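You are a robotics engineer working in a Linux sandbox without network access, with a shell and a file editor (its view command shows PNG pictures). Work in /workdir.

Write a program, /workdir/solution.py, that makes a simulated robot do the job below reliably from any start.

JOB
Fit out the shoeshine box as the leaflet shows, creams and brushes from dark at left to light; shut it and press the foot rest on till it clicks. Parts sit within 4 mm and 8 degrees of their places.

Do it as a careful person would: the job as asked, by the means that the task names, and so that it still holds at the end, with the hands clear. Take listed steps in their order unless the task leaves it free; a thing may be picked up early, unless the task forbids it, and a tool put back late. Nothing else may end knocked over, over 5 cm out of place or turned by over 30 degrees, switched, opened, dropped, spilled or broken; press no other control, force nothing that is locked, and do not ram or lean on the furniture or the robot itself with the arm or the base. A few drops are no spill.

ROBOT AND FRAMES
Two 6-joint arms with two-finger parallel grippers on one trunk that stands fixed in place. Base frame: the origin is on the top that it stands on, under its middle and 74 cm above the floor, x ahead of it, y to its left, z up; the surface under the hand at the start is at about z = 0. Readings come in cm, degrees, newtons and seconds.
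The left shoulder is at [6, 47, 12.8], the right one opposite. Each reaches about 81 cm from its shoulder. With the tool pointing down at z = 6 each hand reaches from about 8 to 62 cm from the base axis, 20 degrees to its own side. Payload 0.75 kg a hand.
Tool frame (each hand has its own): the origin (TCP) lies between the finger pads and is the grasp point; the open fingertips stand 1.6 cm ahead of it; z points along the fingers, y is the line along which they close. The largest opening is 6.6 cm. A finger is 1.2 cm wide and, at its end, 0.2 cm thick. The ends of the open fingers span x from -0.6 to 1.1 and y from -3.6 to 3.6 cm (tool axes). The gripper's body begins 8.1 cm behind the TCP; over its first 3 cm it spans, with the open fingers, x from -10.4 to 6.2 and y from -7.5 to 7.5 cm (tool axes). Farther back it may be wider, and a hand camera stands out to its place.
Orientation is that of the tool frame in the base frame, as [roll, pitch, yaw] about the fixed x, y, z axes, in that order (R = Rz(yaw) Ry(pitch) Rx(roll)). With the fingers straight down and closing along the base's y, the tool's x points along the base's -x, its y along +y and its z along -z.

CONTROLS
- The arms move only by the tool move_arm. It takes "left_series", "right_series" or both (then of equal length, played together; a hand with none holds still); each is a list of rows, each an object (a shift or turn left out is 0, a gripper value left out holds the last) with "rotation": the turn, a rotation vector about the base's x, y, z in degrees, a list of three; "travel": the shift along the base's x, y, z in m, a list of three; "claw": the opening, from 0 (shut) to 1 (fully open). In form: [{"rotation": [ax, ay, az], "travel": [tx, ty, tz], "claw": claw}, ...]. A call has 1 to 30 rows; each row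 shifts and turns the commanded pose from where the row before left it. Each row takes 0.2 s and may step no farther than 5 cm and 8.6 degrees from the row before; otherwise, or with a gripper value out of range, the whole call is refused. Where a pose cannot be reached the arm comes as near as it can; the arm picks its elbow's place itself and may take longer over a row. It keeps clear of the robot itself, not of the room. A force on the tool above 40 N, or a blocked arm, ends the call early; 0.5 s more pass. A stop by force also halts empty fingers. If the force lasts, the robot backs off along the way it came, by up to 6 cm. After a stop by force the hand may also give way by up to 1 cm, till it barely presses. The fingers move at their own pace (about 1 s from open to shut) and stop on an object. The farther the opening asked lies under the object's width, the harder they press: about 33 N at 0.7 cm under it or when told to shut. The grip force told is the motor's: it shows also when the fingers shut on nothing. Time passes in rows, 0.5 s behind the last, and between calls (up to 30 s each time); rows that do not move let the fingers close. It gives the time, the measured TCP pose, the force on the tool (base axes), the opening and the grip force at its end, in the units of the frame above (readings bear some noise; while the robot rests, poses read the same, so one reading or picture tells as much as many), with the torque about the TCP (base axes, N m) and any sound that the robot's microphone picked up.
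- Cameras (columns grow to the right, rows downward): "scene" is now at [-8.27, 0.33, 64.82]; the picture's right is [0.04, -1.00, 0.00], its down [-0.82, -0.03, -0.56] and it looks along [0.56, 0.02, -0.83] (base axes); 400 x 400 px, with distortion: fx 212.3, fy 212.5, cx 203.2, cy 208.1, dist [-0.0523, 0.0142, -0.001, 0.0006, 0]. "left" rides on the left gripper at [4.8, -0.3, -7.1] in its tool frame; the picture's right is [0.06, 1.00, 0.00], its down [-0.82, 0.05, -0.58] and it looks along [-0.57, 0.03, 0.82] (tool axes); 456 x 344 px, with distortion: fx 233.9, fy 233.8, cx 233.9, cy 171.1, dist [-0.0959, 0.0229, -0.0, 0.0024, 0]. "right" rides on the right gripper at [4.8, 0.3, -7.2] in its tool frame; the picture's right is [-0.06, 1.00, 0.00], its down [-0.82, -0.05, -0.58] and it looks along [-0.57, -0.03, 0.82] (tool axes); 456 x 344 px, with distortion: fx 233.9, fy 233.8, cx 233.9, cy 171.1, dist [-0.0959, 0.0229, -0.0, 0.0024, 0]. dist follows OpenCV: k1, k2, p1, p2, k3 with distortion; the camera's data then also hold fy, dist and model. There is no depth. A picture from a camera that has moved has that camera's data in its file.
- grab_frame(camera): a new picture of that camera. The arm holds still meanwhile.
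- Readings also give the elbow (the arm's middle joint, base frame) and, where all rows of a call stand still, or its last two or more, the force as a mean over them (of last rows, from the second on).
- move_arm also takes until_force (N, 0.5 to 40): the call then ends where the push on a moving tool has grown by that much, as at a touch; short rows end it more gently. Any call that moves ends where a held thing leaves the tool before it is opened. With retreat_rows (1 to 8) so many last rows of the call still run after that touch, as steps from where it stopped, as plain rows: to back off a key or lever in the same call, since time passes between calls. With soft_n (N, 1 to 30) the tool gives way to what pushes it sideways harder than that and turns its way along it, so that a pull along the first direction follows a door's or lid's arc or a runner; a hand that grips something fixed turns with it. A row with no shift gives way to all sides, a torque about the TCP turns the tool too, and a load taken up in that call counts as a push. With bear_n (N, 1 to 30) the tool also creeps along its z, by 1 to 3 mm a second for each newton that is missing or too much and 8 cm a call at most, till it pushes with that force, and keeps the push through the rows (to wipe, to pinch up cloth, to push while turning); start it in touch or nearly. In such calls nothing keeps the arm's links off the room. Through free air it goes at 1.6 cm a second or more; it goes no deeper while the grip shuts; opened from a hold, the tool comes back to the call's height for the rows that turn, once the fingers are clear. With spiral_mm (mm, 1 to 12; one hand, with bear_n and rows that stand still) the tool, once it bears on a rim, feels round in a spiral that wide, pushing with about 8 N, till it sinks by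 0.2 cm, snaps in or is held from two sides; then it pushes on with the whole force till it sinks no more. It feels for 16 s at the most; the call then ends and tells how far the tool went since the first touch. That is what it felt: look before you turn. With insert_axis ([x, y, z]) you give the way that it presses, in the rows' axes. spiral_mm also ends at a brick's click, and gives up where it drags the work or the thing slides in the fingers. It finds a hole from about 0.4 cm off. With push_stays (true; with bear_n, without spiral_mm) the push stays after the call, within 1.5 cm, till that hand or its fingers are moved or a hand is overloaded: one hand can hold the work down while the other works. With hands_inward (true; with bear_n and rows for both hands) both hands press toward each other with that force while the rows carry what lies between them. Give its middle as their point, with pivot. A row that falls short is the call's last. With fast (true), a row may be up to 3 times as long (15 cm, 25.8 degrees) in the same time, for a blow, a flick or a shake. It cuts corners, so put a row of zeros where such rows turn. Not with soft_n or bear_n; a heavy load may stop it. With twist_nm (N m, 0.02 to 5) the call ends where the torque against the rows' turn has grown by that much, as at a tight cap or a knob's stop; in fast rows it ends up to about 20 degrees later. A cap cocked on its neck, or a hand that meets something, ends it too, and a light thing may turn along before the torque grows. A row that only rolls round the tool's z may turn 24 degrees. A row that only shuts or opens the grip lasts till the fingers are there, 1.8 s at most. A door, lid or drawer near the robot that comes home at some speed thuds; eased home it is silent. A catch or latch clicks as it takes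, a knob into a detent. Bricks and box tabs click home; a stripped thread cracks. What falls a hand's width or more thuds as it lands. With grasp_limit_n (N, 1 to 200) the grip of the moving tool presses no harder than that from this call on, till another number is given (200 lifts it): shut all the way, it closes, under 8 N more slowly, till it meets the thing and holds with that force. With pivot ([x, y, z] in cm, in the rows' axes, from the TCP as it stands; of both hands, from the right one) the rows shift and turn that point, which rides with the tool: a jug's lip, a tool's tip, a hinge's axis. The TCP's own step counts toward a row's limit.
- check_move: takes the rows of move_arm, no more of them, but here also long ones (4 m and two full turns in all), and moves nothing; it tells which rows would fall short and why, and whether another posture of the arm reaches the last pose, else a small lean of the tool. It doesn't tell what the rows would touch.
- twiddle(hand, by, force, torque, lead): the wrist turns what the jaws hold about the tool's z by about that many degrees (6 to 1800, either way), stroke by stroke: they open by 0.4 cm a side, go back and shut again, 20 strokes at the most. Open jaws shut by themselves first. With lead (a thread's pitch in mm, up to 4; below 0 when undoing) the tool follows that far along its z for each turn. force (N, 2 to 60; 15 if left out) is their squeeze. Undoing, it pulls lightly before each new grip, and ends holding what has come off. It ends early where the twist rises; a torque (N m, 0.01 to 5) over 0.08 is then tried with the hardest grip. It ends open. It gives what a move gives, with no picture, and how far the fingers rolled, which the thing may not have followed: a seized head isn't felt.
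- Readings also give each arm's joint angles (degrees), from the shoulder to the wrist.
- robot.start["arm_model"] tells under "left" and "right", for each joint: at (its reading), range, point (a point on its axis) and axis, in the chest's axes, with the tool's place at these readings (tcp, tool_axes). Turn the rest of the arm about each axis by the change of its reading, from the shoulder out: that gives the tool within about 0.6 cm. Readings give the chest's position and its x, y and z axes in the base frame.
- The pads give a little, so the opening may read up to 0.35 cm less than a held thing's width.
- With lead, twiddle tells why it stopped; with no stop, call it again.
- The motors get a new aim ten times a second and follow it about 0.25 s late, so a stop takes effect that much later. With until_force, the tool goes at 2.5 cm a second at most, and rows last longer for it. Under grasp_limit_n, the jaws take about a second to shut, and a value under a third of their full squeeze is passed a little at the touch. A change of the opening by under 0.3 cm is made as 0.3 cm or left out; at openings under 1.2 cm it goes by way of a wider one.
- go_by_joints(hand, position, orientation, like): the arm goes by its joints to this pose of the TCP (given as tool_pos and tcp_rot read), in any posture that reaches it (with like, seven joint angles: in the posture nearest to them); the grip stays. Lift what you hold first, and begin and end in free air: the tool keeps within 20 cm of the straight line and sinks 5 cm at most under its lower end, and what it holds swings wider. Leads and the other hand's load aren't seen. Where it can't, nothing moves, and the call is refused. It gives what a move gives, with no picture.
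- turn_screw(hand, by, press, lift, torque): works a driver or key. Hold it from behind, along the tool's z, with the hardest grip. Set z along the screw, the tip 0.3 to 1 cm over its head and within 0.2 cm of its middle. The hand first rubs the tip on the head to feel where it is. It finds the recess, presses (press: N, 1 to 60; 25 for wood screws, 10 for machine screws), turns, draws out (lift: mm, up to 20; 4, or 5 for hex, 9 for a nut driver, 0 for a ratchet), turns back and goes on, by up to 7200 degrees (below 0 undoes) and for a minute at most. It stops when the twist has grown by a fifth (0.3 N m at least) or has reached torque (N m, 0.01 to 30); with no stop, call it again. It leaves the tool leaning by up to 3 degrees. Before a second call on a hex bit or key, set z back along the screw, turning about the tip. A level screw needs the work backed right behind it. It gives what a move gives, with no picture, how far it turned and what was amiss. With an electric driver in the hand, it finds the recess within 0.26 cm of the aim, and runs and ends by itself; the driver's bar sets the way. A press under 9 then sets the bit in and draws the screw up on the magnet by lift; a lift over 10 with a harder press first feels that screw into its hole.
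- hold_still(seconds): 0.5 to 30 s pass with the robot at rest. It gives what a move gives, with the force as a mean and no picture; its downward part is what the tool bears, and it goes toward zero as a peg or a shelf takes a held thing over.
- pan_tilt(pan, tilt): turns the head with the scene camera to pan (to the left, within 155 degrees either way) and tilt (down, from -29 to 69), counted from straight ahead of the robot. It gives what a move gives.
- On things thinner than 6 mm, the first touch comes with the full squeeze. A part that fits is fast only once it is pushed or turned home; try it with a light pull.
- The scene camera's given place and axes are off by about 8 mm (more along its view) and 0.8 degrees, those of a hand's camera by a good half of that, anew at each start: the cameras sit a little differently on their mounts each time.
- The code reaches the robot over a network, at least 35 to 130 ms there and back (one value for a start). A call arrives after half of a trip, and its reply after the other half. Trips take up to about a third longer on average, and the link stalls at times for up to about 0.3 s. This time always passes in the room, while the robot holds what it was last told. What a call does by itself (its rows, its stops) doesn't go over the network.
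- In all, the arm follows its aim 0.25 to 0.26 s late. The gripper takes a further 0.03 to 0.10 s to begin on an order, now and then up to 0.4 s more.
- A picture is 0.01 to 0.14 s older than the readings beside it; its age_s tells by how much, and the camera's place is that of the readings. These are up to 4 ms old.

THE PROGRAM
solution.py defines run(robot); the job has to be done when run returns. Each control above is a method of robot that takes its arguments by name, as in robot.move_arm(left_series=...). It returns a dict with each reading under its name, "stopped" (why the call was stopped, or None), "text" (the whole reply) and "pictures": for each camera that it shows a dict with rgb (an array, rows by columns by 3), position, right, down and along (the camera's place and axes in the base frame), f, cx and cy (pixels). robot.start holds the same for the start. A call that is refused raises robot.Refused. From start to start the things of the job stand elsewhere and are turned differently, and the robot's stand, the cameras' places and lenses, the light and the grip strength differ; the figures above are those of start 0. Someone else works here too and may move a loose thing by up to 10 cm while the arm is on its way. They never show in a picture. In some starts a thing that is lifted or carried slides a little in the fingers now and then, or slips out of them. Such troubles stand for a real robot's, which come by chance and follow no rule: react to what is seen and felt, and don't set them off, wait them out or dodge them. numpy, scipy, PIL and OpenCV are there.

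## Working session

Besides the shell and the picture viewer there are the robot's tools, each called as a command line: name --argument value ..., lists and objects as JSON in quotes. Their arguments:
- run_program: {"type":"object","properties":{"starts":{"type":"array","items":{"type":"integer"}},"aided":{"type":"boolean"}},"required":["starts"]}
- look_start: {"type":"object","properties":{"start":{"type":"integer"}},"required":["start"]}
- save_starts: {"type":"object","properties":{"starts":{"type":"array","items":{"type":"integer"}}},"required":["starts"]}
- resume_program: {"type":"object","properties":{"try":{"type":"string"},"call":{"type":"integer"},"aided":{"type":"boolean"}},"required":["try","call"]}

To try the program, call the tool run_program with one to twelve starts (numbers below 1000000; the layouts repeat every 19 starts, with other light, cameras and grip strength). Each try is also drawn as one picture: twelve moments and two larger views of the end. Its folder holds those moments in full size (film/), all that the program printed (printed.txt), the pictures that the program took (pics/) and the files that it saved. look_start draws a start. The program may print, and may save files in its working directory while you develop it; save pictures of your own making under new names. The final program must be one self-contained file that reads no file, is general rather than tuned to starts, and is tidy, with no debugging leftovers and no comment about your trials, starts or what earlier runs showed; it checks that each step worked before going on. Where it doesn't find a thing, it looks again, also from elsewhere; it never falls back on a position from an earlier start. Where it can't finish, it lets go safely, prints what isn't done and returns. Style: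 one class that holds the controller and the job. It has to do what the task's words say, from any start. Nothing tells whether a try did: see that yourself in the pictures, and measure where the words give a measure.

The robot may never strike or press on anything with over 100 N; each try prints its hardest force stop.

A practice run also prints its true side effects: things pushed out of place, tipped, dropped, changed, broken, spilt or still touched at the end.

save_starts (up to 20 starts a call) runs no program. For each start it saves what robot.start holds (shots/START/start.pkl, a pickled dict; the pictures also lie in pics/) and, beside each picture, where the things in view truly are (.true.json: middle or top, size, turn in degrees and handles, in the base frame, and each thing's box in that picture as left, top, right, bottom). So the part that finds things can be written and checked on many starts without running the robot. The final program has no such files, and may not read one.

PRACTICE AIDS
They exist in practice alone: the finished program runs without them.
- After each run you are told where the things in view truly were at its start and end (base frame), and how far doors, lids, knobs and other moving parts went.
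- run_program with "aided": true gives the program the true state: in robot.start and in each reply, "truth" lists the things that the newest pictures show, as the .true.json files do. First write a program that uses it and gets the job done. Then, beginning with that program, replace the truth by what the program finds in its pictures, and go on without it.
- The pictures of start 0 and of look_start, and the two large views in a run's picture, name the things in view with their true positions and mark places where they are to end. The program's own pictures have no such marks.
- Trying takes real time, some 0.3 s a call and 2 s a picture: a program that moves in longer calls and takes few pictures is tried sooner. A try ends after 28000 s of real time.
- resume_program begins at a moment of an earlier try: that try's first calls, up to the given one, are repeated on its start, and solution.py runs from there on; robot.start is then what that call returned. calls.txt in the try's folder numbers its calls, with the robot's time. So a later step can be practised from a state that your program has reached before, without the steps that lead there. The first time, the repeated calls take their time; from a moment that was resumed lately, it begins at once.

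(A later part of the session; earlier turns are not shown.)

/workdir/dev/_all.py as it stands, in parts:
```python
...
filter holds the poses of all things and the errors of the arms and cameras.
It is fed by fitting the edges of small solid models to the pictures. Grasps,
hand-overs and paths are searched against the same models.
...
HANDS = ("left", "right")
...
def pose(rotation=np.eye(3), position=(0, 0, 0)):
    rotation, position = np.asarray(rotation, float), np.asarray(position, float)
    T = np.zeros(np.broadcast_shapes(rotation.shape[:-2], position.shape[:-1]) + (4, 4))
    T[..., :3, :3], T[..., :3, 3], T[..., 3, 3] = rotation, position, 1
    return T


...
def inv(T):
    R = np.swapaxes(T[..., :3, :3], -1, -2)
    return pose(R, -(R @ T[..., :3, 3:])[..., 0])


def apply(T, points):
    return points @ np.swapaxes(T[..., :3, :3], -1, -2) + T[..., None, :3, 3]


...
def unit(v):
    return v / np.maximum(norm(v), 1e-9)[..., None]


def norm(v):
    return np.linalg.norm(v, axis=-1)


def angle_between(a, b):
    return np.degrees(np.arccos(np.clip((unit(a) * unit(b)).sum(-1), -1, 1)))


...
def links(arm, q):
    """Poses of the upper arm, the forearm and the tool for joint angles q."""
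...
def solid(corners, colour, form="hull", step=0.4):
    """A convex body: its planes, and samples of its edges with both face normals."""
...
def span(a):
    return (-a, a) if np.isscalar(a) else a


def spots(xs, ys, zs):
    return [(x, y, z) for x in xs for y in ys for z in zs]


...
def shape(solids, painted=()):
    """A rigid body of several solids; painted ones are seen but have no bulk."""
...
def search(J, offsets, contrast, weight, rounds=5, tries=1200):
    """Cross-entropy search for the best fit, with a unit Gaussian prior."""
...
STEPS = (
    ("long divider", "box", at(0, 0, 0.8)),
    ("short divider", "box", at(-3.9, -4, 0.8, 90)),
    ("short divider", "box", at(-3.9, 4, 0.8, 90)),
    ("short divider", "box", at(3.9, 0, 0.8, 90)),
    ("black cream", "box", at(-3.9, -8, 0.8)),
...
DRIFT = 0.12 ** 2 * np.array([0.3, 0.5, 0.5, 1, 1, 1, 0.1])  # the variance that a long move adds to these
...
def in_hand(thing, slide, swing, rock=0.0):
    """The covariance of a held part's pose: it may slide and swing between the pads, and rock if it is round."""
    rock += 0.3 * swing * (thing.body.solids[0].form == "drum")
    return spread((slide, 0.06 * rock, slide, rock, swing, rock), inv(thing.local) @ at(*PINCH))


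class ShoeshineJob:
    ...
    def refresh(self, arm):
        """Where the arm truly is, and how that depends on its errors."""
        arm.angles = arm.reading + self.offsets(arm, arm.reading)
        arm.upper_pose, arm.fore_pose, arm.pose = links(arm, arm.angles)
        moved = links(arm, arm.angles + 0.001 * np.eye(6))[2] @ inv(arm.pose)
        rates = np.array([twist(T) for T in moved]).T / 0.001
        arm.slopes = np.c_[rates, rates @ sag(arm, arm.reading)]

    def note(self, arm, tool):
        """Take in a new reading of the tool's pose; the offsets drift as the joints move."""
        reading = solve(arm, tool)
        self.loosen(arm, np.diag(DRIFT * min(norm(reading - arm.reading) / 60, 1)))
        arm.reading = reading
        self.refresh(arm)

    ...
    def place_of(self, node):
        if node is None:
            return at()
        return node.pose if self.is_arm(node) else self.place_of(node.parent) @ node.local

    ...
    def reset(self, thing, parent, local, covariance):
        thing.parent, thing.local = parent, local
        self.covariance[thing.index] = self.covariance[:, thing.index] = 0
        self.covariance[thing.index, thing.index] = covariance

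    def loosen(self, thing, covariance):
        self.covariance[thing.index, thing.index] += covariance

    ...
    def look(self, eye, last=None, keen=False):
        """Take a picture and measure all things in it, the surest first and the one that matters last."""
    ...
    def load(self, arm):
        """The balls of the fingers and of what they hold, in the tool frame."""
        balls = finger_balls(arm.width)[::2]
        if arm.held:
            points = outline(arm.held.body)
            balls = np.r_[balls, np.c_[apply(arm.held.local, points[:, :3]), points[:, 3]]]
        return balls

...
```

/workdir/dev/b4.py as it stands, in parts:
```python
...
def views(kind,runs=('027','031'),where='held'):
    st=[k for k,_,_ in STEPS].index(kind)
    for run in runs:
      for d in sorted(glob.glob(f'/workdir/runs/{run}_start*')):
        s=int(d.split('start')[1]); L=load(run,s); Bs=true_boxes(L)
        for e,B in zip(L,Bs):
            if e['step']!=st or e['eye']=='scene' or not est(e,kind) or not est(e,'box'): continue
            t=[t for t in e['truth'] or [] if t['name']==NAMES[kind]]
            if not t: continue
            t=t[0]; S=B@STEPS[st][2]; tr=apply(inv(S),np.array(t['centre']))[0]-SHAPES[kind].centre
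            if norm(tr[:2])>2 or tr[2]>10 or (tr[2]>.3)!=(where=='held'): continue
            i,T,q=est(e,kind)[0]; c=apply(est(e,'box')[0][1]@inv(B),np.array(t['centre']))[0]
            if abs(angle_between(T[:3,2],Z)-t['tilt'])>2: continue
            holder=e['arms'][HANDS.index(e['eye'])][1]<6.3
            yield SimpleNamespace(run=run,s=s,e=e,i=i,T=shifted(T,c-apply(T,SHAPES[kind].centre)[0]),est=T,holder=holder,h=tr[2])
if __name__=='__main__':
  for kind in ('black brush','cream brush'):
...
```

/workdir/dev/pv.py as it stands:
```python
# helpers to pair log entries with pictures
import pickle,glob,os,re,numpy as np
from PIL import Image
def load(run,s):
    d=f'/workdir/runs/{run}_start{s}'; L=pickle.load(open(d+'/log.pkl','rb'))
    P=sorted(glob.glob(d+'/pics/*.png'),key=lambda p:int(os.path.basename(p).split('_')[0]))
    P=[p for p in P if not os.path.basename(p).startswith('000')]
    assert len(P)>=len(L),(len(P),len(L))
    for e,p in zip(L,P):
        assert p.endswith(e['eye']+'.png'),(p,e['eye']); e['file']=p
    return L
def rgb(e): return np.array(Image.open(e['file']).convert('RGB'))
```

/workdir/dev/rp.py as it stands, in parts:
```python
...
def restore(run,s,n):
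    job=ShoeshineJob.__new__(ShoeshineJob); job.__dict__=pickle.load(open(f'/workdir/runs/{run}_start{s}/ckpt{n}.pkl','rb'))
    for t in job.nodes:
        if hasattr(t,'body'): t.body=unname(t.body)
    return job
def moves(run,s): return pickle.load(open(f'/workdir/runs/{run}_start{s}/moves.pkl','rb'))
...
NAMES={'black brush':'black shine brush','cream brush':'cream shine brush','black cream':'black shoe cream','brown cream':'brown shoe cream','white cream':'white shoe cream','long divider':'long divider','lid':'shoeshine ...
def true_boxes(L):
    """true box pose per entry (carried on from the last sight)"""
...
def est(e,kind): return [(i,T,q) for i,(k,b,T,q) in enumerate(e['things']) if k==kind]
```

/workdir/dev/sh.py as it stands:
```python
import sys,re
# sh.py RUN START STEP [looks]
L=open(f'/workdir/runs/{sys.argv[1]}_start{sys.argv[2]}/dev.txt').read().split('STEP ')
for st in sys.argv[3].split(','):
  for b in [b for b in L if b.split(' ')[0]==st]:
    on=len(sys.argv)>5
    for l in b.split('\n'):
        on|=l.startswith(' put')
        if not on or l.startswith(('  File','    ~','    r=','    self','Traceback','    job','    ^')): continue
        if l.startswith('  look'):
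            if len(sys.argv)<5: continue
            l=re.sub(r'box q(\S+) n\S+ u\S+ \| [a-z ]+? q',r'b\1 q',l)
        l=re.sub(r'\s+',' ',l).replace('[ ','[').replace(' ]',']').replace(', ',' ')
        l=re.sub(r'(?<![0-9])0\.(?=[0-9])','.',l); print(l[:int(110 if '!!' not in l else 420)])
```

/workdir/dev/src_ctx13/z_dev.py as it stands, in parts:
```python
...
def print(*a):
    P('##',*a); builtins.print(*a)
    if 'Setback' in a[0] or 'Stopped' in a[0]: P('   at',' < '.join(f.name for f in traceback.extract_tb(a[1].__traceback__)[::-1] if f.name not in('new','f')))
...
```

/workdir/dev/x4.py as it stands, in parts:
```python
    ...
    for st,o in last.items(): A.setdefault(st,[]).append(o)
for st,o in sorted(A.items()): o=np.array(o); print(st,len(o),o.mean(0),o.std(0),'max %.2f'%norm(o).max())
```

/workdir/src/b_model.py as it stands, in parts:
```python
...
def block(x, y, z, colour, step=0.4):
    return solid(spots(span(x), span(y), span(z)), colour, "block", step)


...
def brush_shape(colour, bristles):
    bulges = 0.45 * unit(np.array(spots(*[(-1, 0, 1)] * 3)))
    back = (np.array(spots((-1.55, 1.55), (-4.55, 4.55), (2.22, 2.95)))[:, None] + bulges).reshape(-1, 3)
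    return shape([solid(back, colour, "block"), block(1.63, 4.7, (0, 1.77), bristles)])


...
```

```bash
cd /workdir/dev && cat > r1.py <<'EOF'
# replay of the looks between line_up and release; prints est error at the last look
from rp import *
import re
def segments(run,s,steps):
    st=ck=None; seg=None; out=[]
    for l in open(f'/workdir/runs/{run}_start{s}/dev.txt'):
        w=l.split()
        if l.startswith('STEP'): st=int(w[1]); ck=int(w[w.index('call')+1]); seg=None
        elif l.startswith(' put') and st in steps: seg=SimpleNamespace(step=st,ck=ck,hand=w[1],looks=[])
        elif l.startswith('  look') and seg: seg.looks.append(int(w[1]))
        elif l.startswith(('##','RECOVER',' way')): seg=None
        elif seg and (l.startswith('  sits') or l.startswith('    wiggle') or l.startswith('    nudge')): out.append(seg); seg=None
    return out
class Fake:
    def grab_frame(s,camera): return {'pictures':{camera:{**s.e['pic'],'rgb':rgb(s.e)}}}
def replay(run,s,seg,L,Bs,hook=None):
    job=restore(run,s,seg.ck); kind=STEPS[seg.step][0]; k0=[e['n'] for e in L].index(seg.looks[0]); prev=L[k0-1]
    arm=job.arms[HANDS.index(seg.hand)]; job.robot=Fake()
    for a,(q,w,P,F,U,err,rd) in zip(job.arms,prev['arms']):
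        job.loosen(a,np.diag(DRIFT)); a.errors,a.reading,a.width=err,rd,w; job.refresh(a)
        e=next(e for e in L[k0-1::-1] if e['eye']==a.name); a.eye.local=inv(e['arms'][HANDS.index(a.name)][2])@e['C']
    if len(prev['things'])!=len(job.things) or any(t.kind!=x[0] for t,x in zip(job.things,prev['things'])): return
    for t,x in zip(job.things,prev['things']):
        if t.parent is None: t.local=x[2]
    thing=min((t for t in job.things if t.kind==kind and t.step is None),key=lambda t:norm(t.local[:3,3]-arm.pose[:3,3]))
    job.reset(thing,arm,inv(arm.pose)@thing.local,np.zeros((6,6))); job.loosen(thing,in_hand(thing,.1,1.5,.5)+in_hand(thing,.2,2.5,.15)); arm.held=thing
    out=[]
    for k in range(k0,k0+len(seg.looks)):
        e=L[k]
        if e['arms'][HANDS.index(seg.hand)][1]>arm.width+.3: break
        for a,(q,w,P,F,U,err,rd) in zip(job.arms,e['arms']):
            job.note(a,links(a,rd)[2]); a.width=w
        job.robot.e=e; eye=job.head if e['eye']=='scene' else job.arms[HANDS.index(e['eye'])].eye
        if hook: hook(job,thing,eye,arm,k-k0)
        job.look(eye,thing,keen=eye is arm.other.eye)
        t=[t for t in e['truth'] or [] if t['name']==NAMES[kind]]
        if not t: continue
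        S=STEPS[seg.step][2]; sup=STEPS[seg.step][1]
        es=apply(inv(job.place_of(job.thing('box'))@S)@job.place_of(thing),thing.body.centre)[0]
        t=min(t,key=lambda t:norm(apply(inv(Bs[k]@S),np.array(t['centre']))[0]-es))
        lg=apply(inv(est(e,'box')[0][1]@S)@e['things'][[x is thing for x in job.things].index(True)][2],thing.body.centre)[0]
        tr=apply(inv(Bs[k]@S),np.array(t['centre']))[0]
        out.append(np.r_[es-tr,angle_between(job.place_of(thing)[:3,2],Z)-t['tilt'],thing.quality or 0,lg-tr])
    return np.array(out)
def batch(steps,hook=None,runs=('027','031'),verbose=False,only=None):
    R={}
    for run in runs:
        for d in sorted(glob.glob(f'/workdir/runs/{run}_start*')):
            s=int(d.split('start')[1])
            if only and s not in only: continue
            L=load(run,s); Bs=true_boxes(L)
            for seg in segments(run,s,steps):
                o=replay(run,s,seg,L,Bs,hook)
                if o is None or not len(o): continue
                R.setdefault(seg.step,[]).append(o[-1])
                if verbose: print(run,s,seg.step,'y',o[:,1],'last',o[-1,:5],'log',o[-1,5:],flush=True)
    for st,r in sorted(R.items()):
        r=np.array(r); print(st,len(r),'mean',r.mean(0)[:5],'std',r.std(0)[:4],'max %.2f'%norm(r[:,:2]).max(),'| log',r.mean(0)[5:],r.std(0)[5:],flush=True)
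def brush(colour,bristles,hx=1.6,hy=4.5,cut=.18,r=.45):
    bulges = r * unit(np.array(spots(*[(-1, 0, 1)] * 3)))
    back = (np.array(spots((r-2, 2-r), (r-5, 5-r), (1.77+r, 3.4-r)))[:, None] + bulges).reshape(-1, 3)
    return shape([solid(back, colour, "block"), solid(spots(span(hx),span(hy-cut),(0,1.77))+spots(span(hx-cut),span(hy),(0,1.77)),bristles,"block")])
if __name__=='__main__':
    exec(sys.argv[1])
EOF
(time python3 r1.py "batch([7],verbose=True)") > o1.txt 2>&1 &
python3 r1.py "SHAPES['black brush']=brush(BLACK,BLACK);SHAPES['cream brush']=brush(CREAM,PALE);batch([7],verbose=True)"; wait; cat o1.txt
```

```text
027 67 7 y [-0.16  0.01 -0.21 -0.07 -0.14 -0.  ] last [ 0.   -0.   -0.03 -0.12  0.77] log [ 0.02 -0.12 -0.03]
027 70 7 y [-0.08 -0.01 -0.03 -0.05  0.09  0.01] last [ 0.13  0.01 -0.03  0.42  0.81] log [ 0.13 -0.08 -0.01]
027 74 7 y [-0.08 -0.13 -0.04 -0.08 -0.06 -0.12] last [ 0.04 -0.12 -0.04 -0.26  0.83] log [ 0.06 -0.18 -0.04]
027 75 7 y [-0.22 -0.07 -0.11 -0.03 -0.06  0.  ] last [-0.03  0.    0.02 -0.36  0.83] log [-0.03 -0.06  0.01]
027 77 7 y [-0.1  -0.02 -0.1  -0.04 -0.1  -0.03] last [-0.12 -0.03 -0.04  0.31  0.61] log [-0.11  0.01 -0.26]
027 78 7 y [-0.14 -0.12 -0.03 -0.09 -0.01 -0.08] last [ 0.04 -0.08 -0.08 -0.07  0.8 ] log [ 0.05 -0.14 -0.09]
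027 79 7 y [-0.16 -0.04 -0.08 -0.07  0.01 -0.02] last [ 0.08 -0.02 -0.02 -0.07  0.66] log [ 0.09 -0.07 -0.01]
027 80 7 y [-0.1  -0.03 -0.11 -0.04 -0.08 -0.03] last [ 0.05 -0.03 -0.02 -1.68  0.85] log [ 0.05 -0.11 -0.06]
027 81 7 y [-0.07 -0.05 -0.06 -0.1  -0.07 -0.08] last [ 0.06 -0.08 -0.04  0.3   0.8 ] log [ 0.07 -0.16 -0.05]
031 70 7 y [-0.16 -0.2  -0.18 -0.18 -0.08 -0.1 ] last [-0.02 -0.1  -0.03  0.06  0.67] log [ 0.01 -0.27 -0.04]
031 76 7 y [-0.05 -0.01 -0.09 -0.05 -0.02  0.02] last [-0.01  0.02  0.01 -0.18  0.81] log [ 0.01 -0.08 -0.  ]
031 77 7 y [-0.18 -0.14 -0.03 -0.12 -0.03 -0.05] last [ 0.06 -0.05 -0.04 -0.13  0.63] log [ 0.2  -0.49 -1.21]
031 81 7 y [-0.21 -0.08 -0.09 -0.09  0.   -0.03] last [ 0.03 -0.03 -0.03 -0.24  0.78] log [ 0.07 -0.3  -0.03]
031 82 7 y [-0.19 -0.17 -0.1  -0.08 -0.07 -0.07] last [ 0.02 -0.07 -0.01 -0.76  0.74] log [ 0.04 -0.23 -0.02]
031 83 7 y [-0.07  0.03 -0.09  0.    0.01  0.06] last [ 0.03  0.06 -0.07 -0.18  0.84] log [ 0.02  0.03 -0.06]
031 84 7 y [-0.1  -0.13 -0.02 -0.1   0.02 -0.08] last [ 0.07 -0.08 -0.07 -0.26  0.67] log [ 0.09 -0.13 -0.09]
031 85 7 y [-0.21 -0.15 -0.16 -0.18 -0.05 -0.12] last [ 0.01 -0.12 -0.05 -0.49  0.68] log [ 0.02 -0.19 -0.05]
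7 17 mean [ 0.03 -0.04 -0.03 -0.22  0.75] std [0.05 0.05 0.02 0.46] max 0.13 | log [ 0.05 -0.15 -0.12] [0.07 0.12 0.28]
027 67 7 y [-0.25 -0.14 -0.36 -0.18 -0.28 -0.12] last [ 0.02 -0.12 -0.03 -0.29  0.65] log [ 0.02 -0.12 -0.03]
027 70 7 y [-0.22 -0.09 -0.15 -0.14 -0.01 -0.07] last [ 0.12 -0.07 -0.01 -0.07  0.84] log [ 0.13 -0.08 -0.01]
027 74 7 y [-0.17 -0.2  -0.12 -0.15 -0.12 -0.18] last [ 0.05 -0.18 -0.05 -0.07  0.78] log [ 0.06 -0.18 -0.04]
027 75 7 y [-0.3  -0.1  -0.22 -0.11 -0.13 -0.06] last [-0.03 -0.06  0.01 -0.75  0.79] log [-0.03 -0.06  0.01]
027 77 7 y [-0.06  0.   -0.08 -0.03 -0.06 -0.  ] last [-0.11 -0.   -0.27  0.28  0.36] log [-0.11  0.01 -0.26]
027 78 7 y [-0.19 -0.15 -0.08 -0.14 -0.06 -0.13] last [ 0.05 -0.13 -0.09 -0.12  0.76] log [ 0.05 -0.14 -0.09]
027 79 7 y [-0.26 -0.07 -0.18 -0.14 -0.05 -0.07] last [ 0.08 -0.07 -0.01 -0.45  0.64] log [ 0.09 -0.07 -0.01]
027 80 7 y [-0.33 -0.16 -0.22 -0.14 -0.18 -0.12] last [ 0.06 -0.12 -0.06 -1.33  0.79] log [ 0.05 -0.11 -0.06]
027 81 7 y [-0.19 -0.11 -0.13 -0.16 -0.13 -0.13] last [ 0.07 -0.13 -0.05  0.39  0.76] log [ 0.07 -0.16 -0.05]
031 70 7 y [-0.26 -0.28 -0.27 -0.32 -0.22 -0.27] last [ 0.   -0.27 -0.03  0.04  0.51] log [ 0.01 -0.27 -0.04]
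031 76 7 y [-0.1  -0.04 -0.16 -0.1  -0.08 -0.03] last [ 0.01 -0.03  0.   -0.1   0.78] log [ 0.01 -0.08 -0.  ]
031 77 7 y [-0.29  0.02 -0.34 -0.42 -0.32 -0.47] last [ 0.19 -0.47 -1.2   5.03  0.71] log [ 0.2  -0.49 -1.21]
031 81 7 y [-0.32 -0.31 -0.32 -0.36 -0.26 -0.3 ] last [ 0.07 -0.3  -0.04 -0.3   0.56] log [ 0.07 -0.3  -0.03]
031 82 7 y [-0.27 -0.24 -0.21 -0.21 -0.23 -0.24] last [ 0.04 -0.24 -0.02 -0.82  0.55] log [ 0.04 -0.23 -0.02]
031 83 7 y [-0.12 -0.   -0.14 -0.03 -0.03  0.04] last [ 0.03  0.04 -0.06 -0.31  0.84] log [ 0.02  0.03 -0.06]
031 84 7 y [-0.21 -0.18 -0.1  -0.16 -0.05 -0.14] last [ 0.08 -0.14 -0.08 -0.26  0.65] log [ 0.09 -0.13 -0.09]
031 85 7 y [-0.28 -0.18 -0.24 -0.27 -0.13 -0.18] last [ 0.01 -0.18 -0.04 -0.76  0.64] log [ 0.02 -0.19 -0.05]
7 17 mean [ 0.04 -0.15 -0.12  0.01  0.68] std [0.06 0.12 0.28 1.32] max 0.51 | log [ 0.05 -0.15 -0.12] [0.07 0.12 0.28]

real	0m28.890s
user	0m30.317s
sys	0m0.171s
```

```bash
cd /workdir && cp -r src dev/src_ctx14 && python3 - <<'EOF'
p='src/b_model.py'; s=open(p).read()
a='''    return shape([solid(back, colour, "block"), block(1.63, 4.7, (0, 1.77), bristles)])
'''
b='''    tufts = spots(span(1.6), span(4.32), (0, 1.77)) + spots(span(1.42), span(4.5), (0, 1.77))
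    return shape([solid(back, colour, "block"), solid(tufts, bristles, "block")])
'''
assert a in s; open(p,'w').write(s.replace(a,b))
EOF
cd dev; python3 r1.py "batch([0,1,2,3,4,5,6])" > o1.txt 2>&1 &
cd /workdir/dev; sleep 2; python3 r1.py "batch([8,9,10,11,12,13])"; wait; cat o1.txt
```

```text
8 17 mean [ 0.   -0.02 -0.01  0.05  0.81] std [0.04 0.05 0.04 0.4 ] max 0.10 | log [ 0.01 -0.01 -0.01] [0.04 0.05 0.04]
10 16 mean [ 0.02 -0.09  0.03  0.03  0.69] std [0.06 0.06 0.06 0.38] max 0.22 | log [ 0.03 -0.08  0.03] [0.06 0.06 0.05]
11 16 mean [-0.01  0.06  0.03 -0.39  0.69] std [0.05 0.07 0.06 0.72] max 0.18 | log [-0.    0.06  0.03] [0.05 0.08 0.06]
12 17 mean [ 0.03  0.06  0.03 -0.9   0.68] std [0.05 0.08 0.04 0.55] max 0.19 | log [0.02 0.06 0.04] [0.05 0.08 0.04]
13 16 mean [-0.01 -0.12  0.09  0.01  0.9 ] std [0.07 0.11 0.09 0.4 ] max 0.48 | log [-0.  -0.1  0.1] [0.07 0.07 0.08]
0 18 mean [ 0.02 -0.02  0.1  -0.42  0.58] std [0.09 0.15 0.04 0.48] max 0.65 | log [0.01 0.02 0.1 ] [0.09 0.09 0.06]
1 18 mean [-0.47  4.01 -1.01  8.11  0.52] std [ 1.97 16.47  4.67 33.42] max 72.42 | log [-0.01  0.01  0.12] [0.05 0.05 0.11]
2 20 mean [ 0.04 -0.22 -0.28  0.62  0.5 ] std [0.12 0.99 1.59 2.94] max 4.53 | log [0.02 0.03 0.08] [0.15 0.11 0.09]
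3 17 mean [ 0.01 -0.    0.13 -0.36  0.82] std [0.05 0.07 0.06 0.47] max 0.13 | log [ 0.01 -0.    0.12] [0.05 0.07 0.06]
4 17 mean [ 2.54 -0.51  0.44  4.69  0.64] std [10.18  1.98  1.46 18.73] max 44.06 | log [-0.01 -0.02  0.07] [0.06 0.06 0.04]
5 17 mean [0.02 0.01 0.07 0.06 0.77] std [0.05 0.05 0.04 0.53] max 0.12 | log [0.02 0.01 0.07] [0.05 0.05 0.04]
6 17 mean [-0.01  0.01  0.05 -0.6   0.74] std [0.04 0.04 0.04 0.33] max 0.12 | log [-0.01 -0.    0.03] [0.05 0.06 0.09]
```

```bash
cd /workdir && for s in 70 76 77 81 82 83 84 85; do echo "== $s"; grep -E "^STEP|wide|##|!!" runs/031_start$s/dev.txt | awk '/^STEP/{st=$2; next} {print "  s" st, substr($0,1,150)}'; done
```

```text
== 70
  s0   wide 45 right black brush q0.64 leap 1.7 [ 0.17  1.13  0.02 -0.02  0.03 -0.71]
  s10   !! 632 move_arm None heard: snap [[0.5, -1.0, -0.4], [-3.9, -4.7, 21.3]]
  s13 ## Done. The worst offsets seen: 2.5 mm aside (black brush), 5.0 mm high (short divider), 2.8 degrees (short divider)
== 76
  s1 ## Setback: not where it was: white cream
  s10   !! 637 move_arm None heard: snap [[-3.7, 3.4, 24.2], [2.4, -0.2, 1.2]]
  s13 ## Done. The worst offsets seen: 2.2 mm aside (cream brush), 0.8 mm high (long divider), 1.1 degrees (cream brush)
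== 77
  s0   wide 40 right box q0.69 leap 2.4 [ 0.66 -1.13 -0.1  -0.1   0.07 -0.6 ]
  s0   wide 43 left box q0.70 leap 2.8 [-0.63  1.12  0.07 -0.2  -0.16  0.65]
  s1   wide 93 right black brush q0.62 leap 2.0 [ 0.42  0.27 -0.   -0.06  0.03 -4.04]
  s3   wide 200 scene black cream q0.68 leap 8.1 [-0.54  2.46  0.21 -1.19  0.24  0.03]
  s7   wide 405 right black brush q0.77 leap 3.4 [-0.04  0.42 -0.24 -0.38 -0.01  0.14]
  s7   wide 408 left black brush q0.65 leap 1.2 [ 0.02 -0.53  0.12  0.59  0.15  0.07]
  s7   wide 408 left black brush q0.65 leap 1.2 [ 0.02 -0.53  0.12  0.59  0.15  0.07]
  s7   wide 412 right black brush q0.70 leap 3.0 [ -0.02  -0.45  -1.12 -10.54   0.1    0.08]
  s10   !! 619 move_arm None heard: snap [[-5.0, 6.6, 22.7], [0.3, -0.3, 1.0]]
  s13 ## Not done: the black brush is not in its place.
== 81
  s3   wide 285 right box q0.69 leap 3.0 [-1.54 -0.12  0.    0.05  0.02  0.1 ]
  s4   wide 296 left box q0.70 leap 0.9 [ 0.84 -0.07 -0.02 -0.03  0.01 -0.05]
  s6   !! 411 move_arm stopped in row 6 (left hand): the held thing left the tool; the commanded pose is now the measured one stopped in row 6 (left hand):
  s6 ## Setback: the white cream has slipped out of the fingers
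  s7 ## Setback: the fingers do not get around the black brush
  s10   !! 695 move_arm None heard: snap [[-2.9, 4.6, 21.1], [1.1, 0.4, 0.1]]
  s13 ## Not done: the black brush is not in its place.
== 82
  s1   wide 94 right foot rest q0.75 leap 1.2 [-0.15  0.88  0.03  0.06 -0.05  1.16]
  s1   wide 94 right dauber q0.66 leap 1.1 [-0.22  0.9   0.01 -0.07  0.07 -0.11]
  s5 ## Setback: not where it was: brown cream
  s10   !! 578 move_arm None heard: snap [[0.3, -0.3, -0.3], [-3.5, -4.3, 21.7]]
  s13 ## Done. The worst offsets seen: 2.3 mm aside (brown cream), 3.5 mm high (short divider), 1.8 degrees (short divider)
== 83
  s0 ## Setback: the fingers do not get around the long divider
  s10   !! 638 move_arm None heard: snap [[-3.2, 4.9, 21.5], [-0.1, 0.7, -0.8]]
  s13 ## Done. The worst offsets seen: 2.2 mm aside (black brush), 2.9 mm high (dauber), 1.1 degrees (long divider)
== 84
  s3 ## Setback: not where it was: black cream
  s7   wide 442 right black brush q0.82 leap 0.5 [-0.02  0.3  -0.16  1.58 -0.    0.02]
  s10   !! 606 move_arm None heard: snap [[0.9, -0.3, 0.3], [-3.6, -3.0, 21.1]]
  s13 ## Done. The worst offsets seen: 1.5 mm aside (black cream), 1.0 mm high (short divider), 1.1 degrees (short divider)
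== 85
  s ## Setback: the pictures do not agree on: box
  s   wide 25 left foot rest q0.64 leap 1.7 [ 0.15  1.15 -0.03  0.08 -0.02 -0.87]
  s   wide 25 left brown cream q0.73 leap 3.4 [ 1.29  1.04  0.02 -0.1   0.1   0.15]
  s   wide 38 left short divider q0.61 leap 2.8 [-0.09 -1.48 -0.    0.03 -0.12 -0.95]
  s10   !! 617 move_arm None heard: snap [[-3.2, 5.4, 22.6], [1.6, 0.5, 1.1]]
  s11 ## Setback: the fingers do not get around the dauber
  s13 ## Done. The worst offsets seen: 2.6 mm aside (black brush), 3.1 mm high (short divider), 2.0 degrees (black brush)
```

```bash
cd /workdir && python3 dev/sh.py 031 81 3 l a | head -90; python3 dev/sh.py 031 81 4 l a | head -20; echo; python3 dev/sh.py 031 83 0 l a | head -24; echo;  python3 dev/sh.py 031 85 11 l a | head -30
```

```text
3 short divider call 205 clock 368.8 cpu 38
 plan left 5.66 p[42.6 31.2 4.5] z[-.5 -.04 -.87] cam[-.9 -.1 .5] [-18. 34. 81. -11. 93. -21.]
 look 208 scene box .73 | None None bad: []
 look 209 left box None | q .58 [39.15 31.07 .88 .05 -.06 90.12] bad: []
 look 211 left box None | q .73 [39.15 31.06 .88 .05 -.06 90.18] bad: []
 shut 213 left .53
 holds 213 left width .53 miss [.01 .04 .09 -2.47 .1 4.49]
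 look 215 left box None | q .60 [39.05 30.87 4.11 -.3 -.05 93.76] bad: []
 way 1.52 p[-0. -3.5 3.6] z[-0. .5 -.87] cam[-0. .9 .5] -> p[0. 1.7 3.9] z[0. -.64 -.77] cam[0. .8 -.6] at [41
 look 217 left box .69 | q .87 [41.1 -1.86 15.06 7.72 16.52 169.65] bad: []
 plan right 1.52 p[41.2 -2.8 19.2] z[.02 .48 -.88] cam[-.2 -.9 -.5] [45. 27. 63. 21. 69. -38.]
 look 220 right box .61 | q .66 [40.87 -1.91 14.85 7.77 16.37 169.83] bad: []
 look 222 right box .60 | q .66 [40.85 -1.92 14.74 7.61 14.97 170.05] bad: []
 shut 224 right .49
 holds 224 right width .49 miss [.03 .02 -.01 .06 -.1 .15]
 look 227 left box .73 | q .71 [40.86 -1.86 14.57 7.81 14.64 170.22] bad: []
 put right [0. 0. 1.5 0. 0. 0.] p[49.4 -.5 7.] z[.64 0. -.77] cam[-.8 -0. -.6] [57. 48. 54. -38. 60. 71.]
 look 233 left box .60 | q .66 [.17 .67 8.52 -7.81 -.01 -.35] bad: []
 look 234 right box .65 | q .59 [.24 .68 8.55 -7.86 -.29 -.15] bad: []
 way 4.06 p[-0. 1.4 4.3] z[0. -.52 -.85] cam[-0. .9 -.5] -> p[0. -2.2 1.3] z[0. .94 .34] cam[0. -.3 .9] at [41
 look 237 right box .56 | q .56 [41.04 8.55 14.85 4.69 -41.6 170.67] bad: ['board']
 plan left 4.06 p[41.3 9.9 17.] z[-.07 -.99 -.13] cam[.1 -.1 1.] [-25. 23. 106. -98. 69. -55.]
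 look 241 left box .71 | q .61 [41.09 8.44 14.93 4.59 -41.23 170.61] bad: []
 look 243 left box .68 | q .75 [41.07 8.44 14.95 4.62 -41.2 170.72] bad: []
 shut 245 left .49
 holds 245 left width .49 miss [.09 -.08 -.03 .22 .02 .21]
 look 248 right box .60 | q .71 [41.09 8.3 15.02 4.44 -41.36 170.98] bad: []
 way 1.39 p[0. -2.2 1.2] z[.01 .94 .34] cam[-0. -.3 .9] -> p[0. 1.7 3.9] z[0. -.64 -.77] cam[0. .8 -.6] at [41
 look 251 left box .66 | q None [41.05 8.42 15.51 3.9 -38.3 171.4] bad: []
 look 255 right box .63 | q .61 [40.86 8.51 15.19 4.22 -36.31 171.56] bad: []
 look 256 left box .65 | q None [41.01 8.5 15.26 4.1 -36.22 171.66] bad: []
 plan right 1.39 p[41. 5.3 18.1] z[.03 .9 -.44] cam[-.1 -.4 -.9] [45. 30. 78. 70. 40. -83.]
 look 260 right box .58 | q .76 [40.86 8.57 15.08 4.68 -36.84 171.63] bad: []
 look 262 right box .62 | q .80 [40.89 8.5 15.06 4.77 -36.88 171.37] bad: []
 shut 264 right .49
 holds 264 right width .49 miss [-.02 -.09 -.01 -.4 .15 -.07]
 look 267 left box .66 | q .84 [40.92 8.57 15.12 4.79 -36.97 170.96] bad: []
 put right [0. 0. 1.5 0. 0. 0.] p[49.3 -.5 7.] z[.65 0. -.76] cam[-.8 -0. -.6] [57. 48. 54. -39. 60. 72.]
 look 272 left box .63 | q .66 [.05 .93 8.71 .32 -.44 -.69] bad: []
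 look 273 right box .68 | q .81 [.08 .95 8.72 .17 -.51 -.62] bad: []
 glide 274 [.19 .87 5.32 .14 .18 .57] F [-.2 .5 .5] .49
 glide 275 [-.13 .14 5.52 .03 .18 -.12] F [-3.8 -5.7 -.5] .49
 look 276 left box .61 | q .76 [-.12 .15 5.54 .07 .2 -.21] bad: []
 look 277 right box .64 | q .86 [-.07 .17 5.58 -.08 .17 -.14] bad: []
 glide 278 [.11 -.01 5.03 -.01 -.11 .16] F [-.5 -.1 .2] .49
 nudge 279 [.03 .03 4.69 .18 .06 .03] F [1.0 1.1 1.6] .49
 wiggle 280 [-0. -.06 3.51 .11 -.04 -.12] F [.9 .4 -.4] .49
 look 281 left box .62 | q .77 [-.08 .02 3.47 .82 .11 -.31] bad: []
 look 282 right box .39 | q .83 [-.01 .02 3.5 .6 .01 -.1] bad: []
 wiggle 283 [-.04 .08 2.47 .83 .03 -.24] F [-1.1 -2.3 -.9] .49
 look 284 left box .62 | q .74 [-.1 .11 2.47 .96 .18 -.39] bad: []
 wide 285 right box q.69 leap 3.0 [-1.54 -.12 0. .05 .02 .1]
 look 285 right box .69 | q .53 [.05 -1.49 2.53 .57 .14 -.24] bad: ['long divider']
 wiggle 286 [-.31 -1.12 1.65 .08 .16 -.41] F [1.9 .3 -.8] .49
 felt True h 1.65 box [45.68 -.55 .48]
 look 289 left box .38 | q .70 [-.11 -.03 .13 .23 1.29 .04] bad: ['long divider']
 look 290 right box .43 | q .80 [-.12 0. .11 .3 1.2 -.19] bad: []
 sits True .26 [-.12 0. .11 .3 1.2 -.19]

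4 black cream call 290 clock 532.1 cpu 46
 plan left 8.54 p[49.1 30.5 4.5] z[-.1 -.14 -.98] cam[.5 .8 -.2] [-17. 29. 85. -10. 69. 111.]
 look 293 scene box .70 | None None bad: []
 look 294 left box .43 | q .80 [49.12 30.61 .9 -.01 -.03 -33.5] bad: []
 wide 296 left box q.70 leap .9 [.84 -.07 -.02 -.03 .01 -.05]
 look 296 left box .70 | q .79 [49.13 30.62 .9 -.03 -.07 -33.91] bad: []
 shut 299 left 4.46
 holds 299 left width 4.46 miss [.06 -.01 -.03 .28 -.06 -.29]
 look 301 left box .74 | q .90 [49.1 30.69 3.67 .11 .57 -34.77] bad: []
 way 6.54 p[-0. -.1 3.5] z[0. -.18 -.98] cam[0. 1. -.2] -> p[0. -0. 1.2] z[-.3 .17 .94] cam[.8 -.5 .3] at [40.
 look 303 left box .59 | q .82 [40.58 -10.67 16.91 -59.95 -28.98 -72.68] bad: []
 plan right 6.54 p[40.9 -9.6 17.5] z[.29 .95 .15] cam[-.1 -.1 1.] [32. 21. 122. 137. 71. 19.]
 look 307 right box .57 | q .70 [40.52 -10.58 16.93 -60.42 -28.76 -72.75] bad: []
 look 309 right box .50 | q .65 [40.52 -10.56 16.91 -60.48 -28.99 -72.67] bad: []
 shut 313 right 4.49
 holds 313 right width 4.49 miss [.13 .02 -.04 .15 .03 -.4]
 look 316 left box .65 | q .82 [40.48 -10.59 16.76 -60.4 -28.26 -72.7] bad: []
 way 3.94 p[-.1 .1 1.4] z[-.3 .17 .94] cam[.8 -.5 .3] -> p[-.5 -1. 2.8] z[.5 .87 0.] cam[0. 0. -1.] at [46. -1
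 look 321 right box .56 | q .79 [45.78 -9.52 17.77 -101.46 8.19 -94.6] bad: []
 plan left 3.94 p[47.8 -7.4 18.] z[.41 -.91 -.06] cam[-.9 -.4 -.1] [-47. 37. 81. -141. 30. 59.]

0 long divider call 31 clock 79.6 cpu 17
 plan right 4.91 p[62.7 -9.4 4.6] z[.08 .86 -.5] cam[-0. -.5 -.9] [20. 63. 39. 62. 62. -88.]
 look 35 scene box .63 | None None bad: []
 look 36 right box .69 | q .63 [62.76 -1.23 .89 -0. -.02 .18] bad: []
 look 38 right box .84 | q .66 [62.8 -1.19 .87 .08 -.01 .09] bad: []
## Setback: the fingers do not get around the long divider
 at take_hold < pick_up < fetch < do_step < work
RECOVER 42
 forget 44 long divider [62.8 -1.2 .9 .1 -0. .1]
 look 45 scene box .64 | None None bad: []
 look 49 right box .64 | None None bad: []
 hint [62.7 -1.2 2.9]
 look 52 left box .65 | None None bad: []
 hint [62.8 -1.2 2.9]
 look 56 right box .56 | None None bad: []
 adopt 56 right long divider [62.8 -1.2 .9 -0. .1 -.1] together sc193 c[62.8 -1.2 2.9] tilt 180 TRUE [([63.0 -

0 long divider call 56 clock 141.9 cpu 33
 plan right 5.20 p[62.7 -9.4 4.6] z[.08 .86 -.5] cam[-0. -.5 -.9] [20. 63. 39. 62. 62. -88.]
 look 59 scene box .63 | None None bad: []
 look 60 right box .73 | q .59 [62.82 -1.2 .89 -0. .01 -.02] bad: []
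 look 62 right box .85 | q .65 [62.83 -1.08 .88 .16 -.17 .09] bad: []
 shut 67 right .54
 holds 67 right width .54 miss [.06 -.09 .06 -3.92 -.17 -2.78]

11 dauber call 618 clock 1170.5 cpu 162
 plan left .19 p[56.5 21.8 8.9] z[.26 -.22 -.94] cam[-.7 .6 -.3] [-25. 31. 73. -6. 56. 18.]
 look 621 scene box .77 | None None bad: []
 look 622 left box .87 | q .60 [56.51 21.82 .88 -.11 -.07 49.85] bad: []
 look 624 left box .87 | q .62 [56.51 21.82 .88 -.23 -.12 49.68] bad: []
## Setback: the fingers do not get around the dauber
 at take_hold < pick_up < fetch < do_step < work
RECOVER 628
 forget 630 dauber [56.5 21.8 .9 -.2 -.1 49.7]
 look 631 scene box .78 | None None bad: []
 look 634 left box .86 | None None bad: []
 hint [56.5 21.8 5.5]
 look 636 left box .69 | None None bad: []
 hint [56.5 21.8 5.5]
 look 639 left box .78 | None None bad: []
 adopt 639 left dauber [56.6 21.8 .9 -0. -0. -14.2] together sc106 c[56.6 21.8 5.5] tilt 0 TRUE [([56.5 21.0 5

11 dauber call 639 clock 1214.8 cpu 173
 plan left .19 p[55.8 21.8 8.7] z[.87 .01 -.5] cam[-.5 -0. -.9] [-38. 25. 104. 94. 33. -117.]
 look 643 scene box .76 | None None bad: []
 look 644 left box .84 | q .72 [56.48 21.77 .88 -.03 -.08 -14.26] bad: []
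 look 646 left box .94 | q .83 [56.5 21.78 .86 -.03 -.12 -14.27] bad: []
 shut 648 left 2.35
 holds 648 left width 2.35 miss [.1 .08 -.04 .03 .05 -.17]
 look 650 left box None | q .77 [56.59 21.92 3.77 .07 .25 -13.94] bad: []
 put left [0. 0. 0. -0. -0. -135.] p[44.4 15.6 9.4] z[-.43 -.75 -.5] cam[.2 .4 -.9] [-19. 38. 79. -59. 85. 118
 look 655 right box .86 | q .83 [.52 .41 8.67 4.41 2.32 -135.61] bad: []
 look 656 left box None | q .65 [.42 .52 8.58 3.59 2.29 -135.57] bad: []
 glide 657 [-.01 -.04 8.29 .1 .13 -134.64] F [.1 .1 1.5] 2.35
 glide 658 [-.1 -0. 3.62 -.22 -.08 -134.92] F [-.2 .5 1.5] 2.35
```

```bash
cd /workdir && sed -n 38,44p runs/031_start83/calls.txt | cut -c1-300; cd dev; cat > t30.py <<'EOF'
from rp import *
for s,ns in ((83,range(36,44)),(85,range(622,630)),(81,range(456,464))):
    job=restore('031',s,int(sorted(glob.glob(f'/workdir/runs/031_start{s}/ckpt*'))[0].split('ckpt')[-1][:-4]))
    for n,name,cmd,rd,side,held,pace,lead,err in moves('031',s):
        if n in ns:
            a=job.arms[HANDS.index(name)]
            print(s,n,name,'rd',rd.round(1),'cmd-rd',cmd-rd,'side',side,'lead',lead,'err',err,'pos',links(a,rd)[2][:3,3], 'miss',links(a,rd+err)[2][:3,3]-links(a,rd)[2][:3,3])
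EOF
python3 t30.py; ls ../runs/031_start83/pics | head -30 | tr '\n' ' '
```

```text
38 93.4 s grab_frame
39 95.5 s move_arm
40 96.3 s move_arm
41 97.1 s move_arm
42 99.0 s move_arm
43 101.0 s move_arm
44 105.1 s move_arm
83 37 right rd [ 18.   58.2  46.4  62.3  62.8 -93.7] cmd-rd [ 0.16 -0.13 -1.76  0.53  0.13  0.49] side [ 1.  1. -1.  1. -1.  1.] lead [-0.02 -0.72 -1.27  0.39  0.34  0.31] err [ 0.18  0.56 -1.02  0.02 -0.16  0.1 ] pos [ 62.4  -12.08   5.64] miss [0.18 0.25 0.01]
83 39 right rd [ 20.5  64.9  36.6  61.3  61.9 -89.4] cmd-rd [ 0.24 -1.14 -0.02  0.52 -0.33 -0.54] side [ 1.  1. -1. -1. -1.  1.] lead [ 0.07 -1.73  0.47  0.66 -0.12 -0.71] err [ 0.08 -1.01  1.74  0.27 -0.46 -1.03] pos [63.02 -9.19  3.99] miss [-0.22 -0.01  0.13]
83 42 right rd [ 18.5  59.7  46.3  62.8  62.7 -94.1] cmd-rd [-0.22 -2.24 -0.51  0.27  0.03  0.21] side [-1. -1.  1.  1.  1. -1.] lead [-0.05 -1.65 -1.    0.13 -0.18  0.38] err [-0.11  0.08 -1.47 -0.53 -0.07  1.09] pos [ 62.02 -11.6    4.24] miss [ 0.51 -0.05  0.68]
83 43 right rd [ 18.5  56.4  42.8  60.1  65.7 -87.5] cmd-rd [-0.22 -2.66 -0.49  0.19 -0.15  0.05] side [-1. -1. -1. -1.  1.  1.] lead [-0.05 -2.07  0.    0.33 -0.36 -0.13] err [ 0.   -0.42  1.    0.2  -0.18 -0.51] pos [ 62.23 -11.54   9.37] miss [-0.17 -0.05 -0.1 ]
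85 623 left rd [-23.5  27.1  74.9 -10.3  57.8  19.4] cmd-rd [-0.26 -0.54 -0.45  0.2  -0.55 -0.04] side [-1.  1.  1. -1. -1.  1.] lead [-0.03 -1.3  -0.69  0.26 -0.3  -0.11] err [-0.18  0.57 -0.83  0.25 -0.13 -0.35] pos [55.43 22.15 12.03] miss [ 0.31 -0.24 -0.02]
85 625 left rd [-23.9  31.2  73.2 -10.5  54.4  19.7] cmd-rd [-0.35 -0.99 -0.26  0.25 -0.61 -0.22] side [-1.  1. -1. -1. -1.  1.] lead [-0.18 -1.59  0.23  0.39 -0.4  -0.39] err [-0.15 -0.29  0.91  0.11 -0.1  -0.28] pos [56.92 21.23  9.5 ] miss [-0.38  0.05 -0.28]
85 628 left rd [-24.   28.   76.  -10.1  55.9  19.5] cmd-rd [ 0.33 -2.38  0.1   0.31  0.14 -0.09] side [ 1. -1.  1.  1.  1.  1.] lead [ 0.05 -1.72 -0.2   0.24 -0.17 -0.3 ] err [ 0.33 -0.2  -0.61 -0.22  0.33  0.13] pos [55.46 21.81 10.75] miss [0.27 0.15 0.55]
85 629 left rd [-23.8  24.   73.   -9.6  62.9  18.7] cmd-rd [ 0.33 -1.82 -1.51  0.19  0.28 -0.28] side [ 1. -1. -1.  1.  1. -1.] lead [ 0.16 -1.23 -1.02  0.05  0.07 -0.11] err [ 0.11  0.5  -0.82 -0.19  0.23  0.19] pos [54.5  22.35 15.63] miss [ 0.26 -0.08  0.04]
81 457 left rd [ 13.1  58.   48.7 -58.3  89.4 105.7] cmd-rd [-0.16 -2.53  0.65 -0.42 -0.23  0.83] side [-1. -1.  1. -1. -1.  1.] lead [ 0.02 -1.94  0.16 -0.28 -0.02  0.65] err [ 0.11 -0.66 -0.23  0.03  0.32  0.65] pos [62.94 42.83  4.88] miss [0.06 0.12 0.76]
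81 459 left rd [ 10.8  57.2  52.3 -59.1  85.9 108.3] cmd-rd [-0.33 -2.13 -0.52 -0.44 -0.01 -0.02] side [-1. -1.  1. -1. -1.  1.] lead [-0.15 -1.53 -1.01 -0.3   0.2  -0.2 ] err [-0.17  0.41 -1.17 -0.02  0.22 -0.85] pos [62.89 40.41  3.96] miss [ 0.25 -0.13  0.18]
81 462 left rd [ 12.8  56.9  47.5 -58.3  90.6 106.2] cmd-rd [ 0.29 -2.14 -1.   -0.3   0.09 -0.16] side [ 1. -1. -1.  1.  1. -1.] lead [ 0.11 -1.54 -0.51 -0.44 -0.12  0.01] err [ 0.26 -0.01  0.5  -0.14 -0.32  0.21] pos [63.04 42.55  6.6 ] miss [-0.01  0.23 -0.21]
81 463 left rd [ 13.   53.2  45.  -58.6  94.  100.7] cmd-rd [ 0.12 -1.52 -2.12 -0.58  0.14 -0.42] side [ 1. -1. -1. -1.  1. -1.] lead [-0.06 -0.93 -1.63 -0.44 -0.07 -0.25] err [-0.17  0.61 -1.12  0.01  0.05 -0.26] pos [62.85 42.66 11.66] miss [ 0.23 -0.11 -0.06]
000_left.json 000_left.png 000_right.json 000_right.png 000_scene.json 000_scene.png 010_scene.json 010_scene.png 013_left.json 013_left.png 017_right.json 017_right.png 021_left.json 021_left.png 025_left.json 025_left.png 028_left.json 028_left.png 030_left.json 030_left.png 033_left.json 033_left.png 037_right.json 037_right.png 041_left.json 041_left.png 047_scene.json 047_scene.png 048_right.json 048_right.png 
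```

```bash
cd /workdir && python3 - <<'EOF'
import re,glob,numpy as np
np.set_printoptions(precision=2,suppress=True,linewidth=200)
R=[]
for f in sorted(glob.glob('runs/0[23][1567]_start*/dev.txt')):
    last=0
    for l in open(f):
        if l.startswith('STEP'): st=int(l.split()[1])
        if l.startswith('  look'): last=int(l.split()[1])
        if l.startswith(' holds'):
            v=np.array(re.search(r'\[([^\]]*)\]',l).group(1).split(),float); R.append((np.linalg.norm(v[:3]),f.split('/')[1],st,int(l.split()[1])-last-2,v))
n=np.array([r[0] for r in R]); k=np.array([r[3] for r in R])
print(len(R),np.percentile(n,[50,90,97,99,100]))
for j in range(5): 
    if (k==j).any(): print(j,(k==j).sum(),np.percentile(n[k==j],[50,90,100]))
for r in sorted(R,key=lambda r:-r[0])[:14]: print(r[1:])
EOF
grep -c "do not get around" runs/0[23][1567]_start*/dev.txt | grep -v ":0"; grep -h "wide.* box" runs/0[23][1567]_start*/dev.txt | wc -l;  grep "wide.* box" runs/0[23][17]_start*/dev.txt
```

```text
1065 [0.11 0.19 0.4  0.59 0.73]
0 608 [0.1  0.14 0.63]
1 173 [0.09 0.14 0.48]
2 61 [0.1  0.14 0.63]
3 223 [0.18 0.45 0.73]
('027_start75', 1, 3, array([-0.41, -0.06, -0.6 ,  0.5 , -0.3 , -0.2 ]))
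('026_start71', 1, 3, array([-0.43, -0.02, -0.57,  0.16, -0.1 , -0.46]))
('026_start67', 0, 3, array([-0.54, -0.21, -0.35, -4.12, -0.16, -3.6 ]))
('031_start84', 1, 3, array([-0.34, -0.08, -0.56,  0.71, -0.6 , -0.35]))
('027_start81', 4, 3, array([-0.07,  0.11, -0.63,  0.09,  0.39, -0.03]))
('025_start58', 4, 3, array([-0.25,  0.11, -0.58, -0.76, -0.01, -0.38]))
('026_start72', 9, 0, array([-0.23, -0.02,  0.59, -0.13,  8.04,  0.06]))
('021_start53', 1, 2, array([-0.56, -0.07,  0.27, -0.29,  8.2 ,  0.59]))
('026_start73', 9, 3, array([-0.36, -0.03,  0.5 , -0.48,  7.42, -0.04]))
('027_start78', 0, 3, array([-0.36,  0.2 , -0.44, -1.03, -0.81, -0.02]))
('027_start77', 13, 3, array([-0.06,  0.  ,  0.59, -2.5 , -1.78, -0.24]))
('021_start53', 7, 3, array([-0.44,  0.16,  0.35, -0.7 , -0.08, -0.44]))
('027_start81', 7, 3, array([-0.45,  0.11,  0.35, -0.2 ,  0.01, -0.48]))
('026_start66', 7, 3, array([-0.47,  0.07,  0.29, -0.11,  0.03, -1.08]))
runs/021_start51/dev.txt:1
runs/025_start58/dev.txt:2
runs/025_start59/dev.txt:1
runs/027_start74/dev.txt:1
runs/031_start81/dev.txt:1
runs/031_start83/dev.txt:1
runs/031_start85/dev.txt:1
29
runs/027_start76/dev.txt:  wide 65 left box q0.68 leap 11.5 [ 0.1   1.28  0.44  0.07 -0.53  2.31]
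runs/027_start76/dev.txt:  wide 107 left box q0.62 leap 2.5 [-0.02  1.19  0.03  0.08  0.07  0.43]
runs/027_start76/dev.txt:  wide 113 left box q0.63 leap 1.1 [0.01 0.9  0.01 0.02 0.05 0.38]
runs/027_start76/dev.txt:  wide 117 left box q0.62 leap 1.9 [-0.63  0.47 -0.06  0.12  0.1   1.54]
runs/027_start76/dev.txt:  wide 120 left box q0.66 leap 1.7 [-0.06  0.79 -0.05  0.15  0.12 -0.01]
runs/027_start76/dev.txt:  wide 144 left box q0.60 leap 3.8 [ 1.63  0.55 -0.02  0.09 -0.04 -0.66]
runs/027_start76/dev.txt:  wide 233 right box q0.67 leap 3.0 [-0.04 -0.61 -0.13 -0.09 -0.16  0.02]
runs/027_start76/dev.txt:  wide 238 left box q0.82 leap 1.3 [-0.79 -0.44 -0.01 -0.12  0.03 -0.38]
runs/027_start76/dev.txt:  wide 399 left box q0.69 leap 3.0 [ 0.05  0.83 -0.1   0.14  0.13 -0.17]
runs/027_start76/dev.txt:  wide 422 left box q0.86 leap 9.3 [-1.36  0.06 -0.72  0.41  0.52 -0.57]
runs/027_start76/dev.txt:  wide 498 left box q0.72 leap 2.7 [-0.97 -0.08 -0.18  0.3   0.17 -0.85]
runs/027_start76/dev.txt:  wide 519 left box q0.68 leap 3.0 [-0.1  -0.71  0.2  -0.14 -0.38 -0.09]
runs/027_start77/dev.txt:  wide 96 left box q0.60 leap 1.4 [-0.74  0.03  0.08 -0.21  0.03 -0.05]
runs/027_start77/dev.txt:  wide 179 left box q0.58 leap 1.6 [ 1.05 -0.24  0.06 -0.03 -0.1   1.11]
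runs/027_start77/dev.txt:  wide 241 left box q0.62 leap 1.7 [-0.78 -0.54 -0.07  0.    0.21 -0.49]
runs/027_start77/dev.txt:  wide 247 right box q0.62 leap 1.1 [ 0.77  0.21  0.05  0.13 -0.12  0.4 ]
runs/027_start77/dev.txt:  wide 256 left box q0.64 leap 0.9 [-0.61 -0.12  0.05  0.02 -0.03 -0.27]
runs/027_start77/dev.txt:  wide 310 left box q0.68 leap 10.9 [ 0.99  1.29 -0.59  0.76  0.45  1.26]
runs/027_start77/dev.txt:  wide 403 left box q0.60 leap 4.2 [ 0.14  0.56 -0.11 -0.15  0.01 -0.08]
runs/027_start77/dev.txt:  wide 746 left box q0.57 leap 1.2 [-0.18  0.91 -0.08  0.03  0.11  0.61]
runs/027_start80/dev.txt:  wide 53 right box q0.66 leap 2.1 [ 1.02 -0.76 -0.02 -0.03 -0.03  0.33]
runs/031_start77/dev.txt:  wide 40 right box q0.69 leap 2.4 [ 0.66 -1.13 -0.1  -0.1   0.07 -0.6 ]
runs/031_start77/dev.txt:  wide 43 left box q0.70 leap 2.8 [-0.63  1.12  0.07 -0.2  -0.16  0.65]
runs/031_start81/dev.txt:  wide 285 right box q0.69 leap 3.0 [-1.54 -0.12  0.    0.05  0.02  0.1 ]
runs/031_start81/dev.txt:  wide 296 left box q0.70 leap 0.9 [ 0.84 -0.07 -0.02 -0.03  0.01 -0.05]
```

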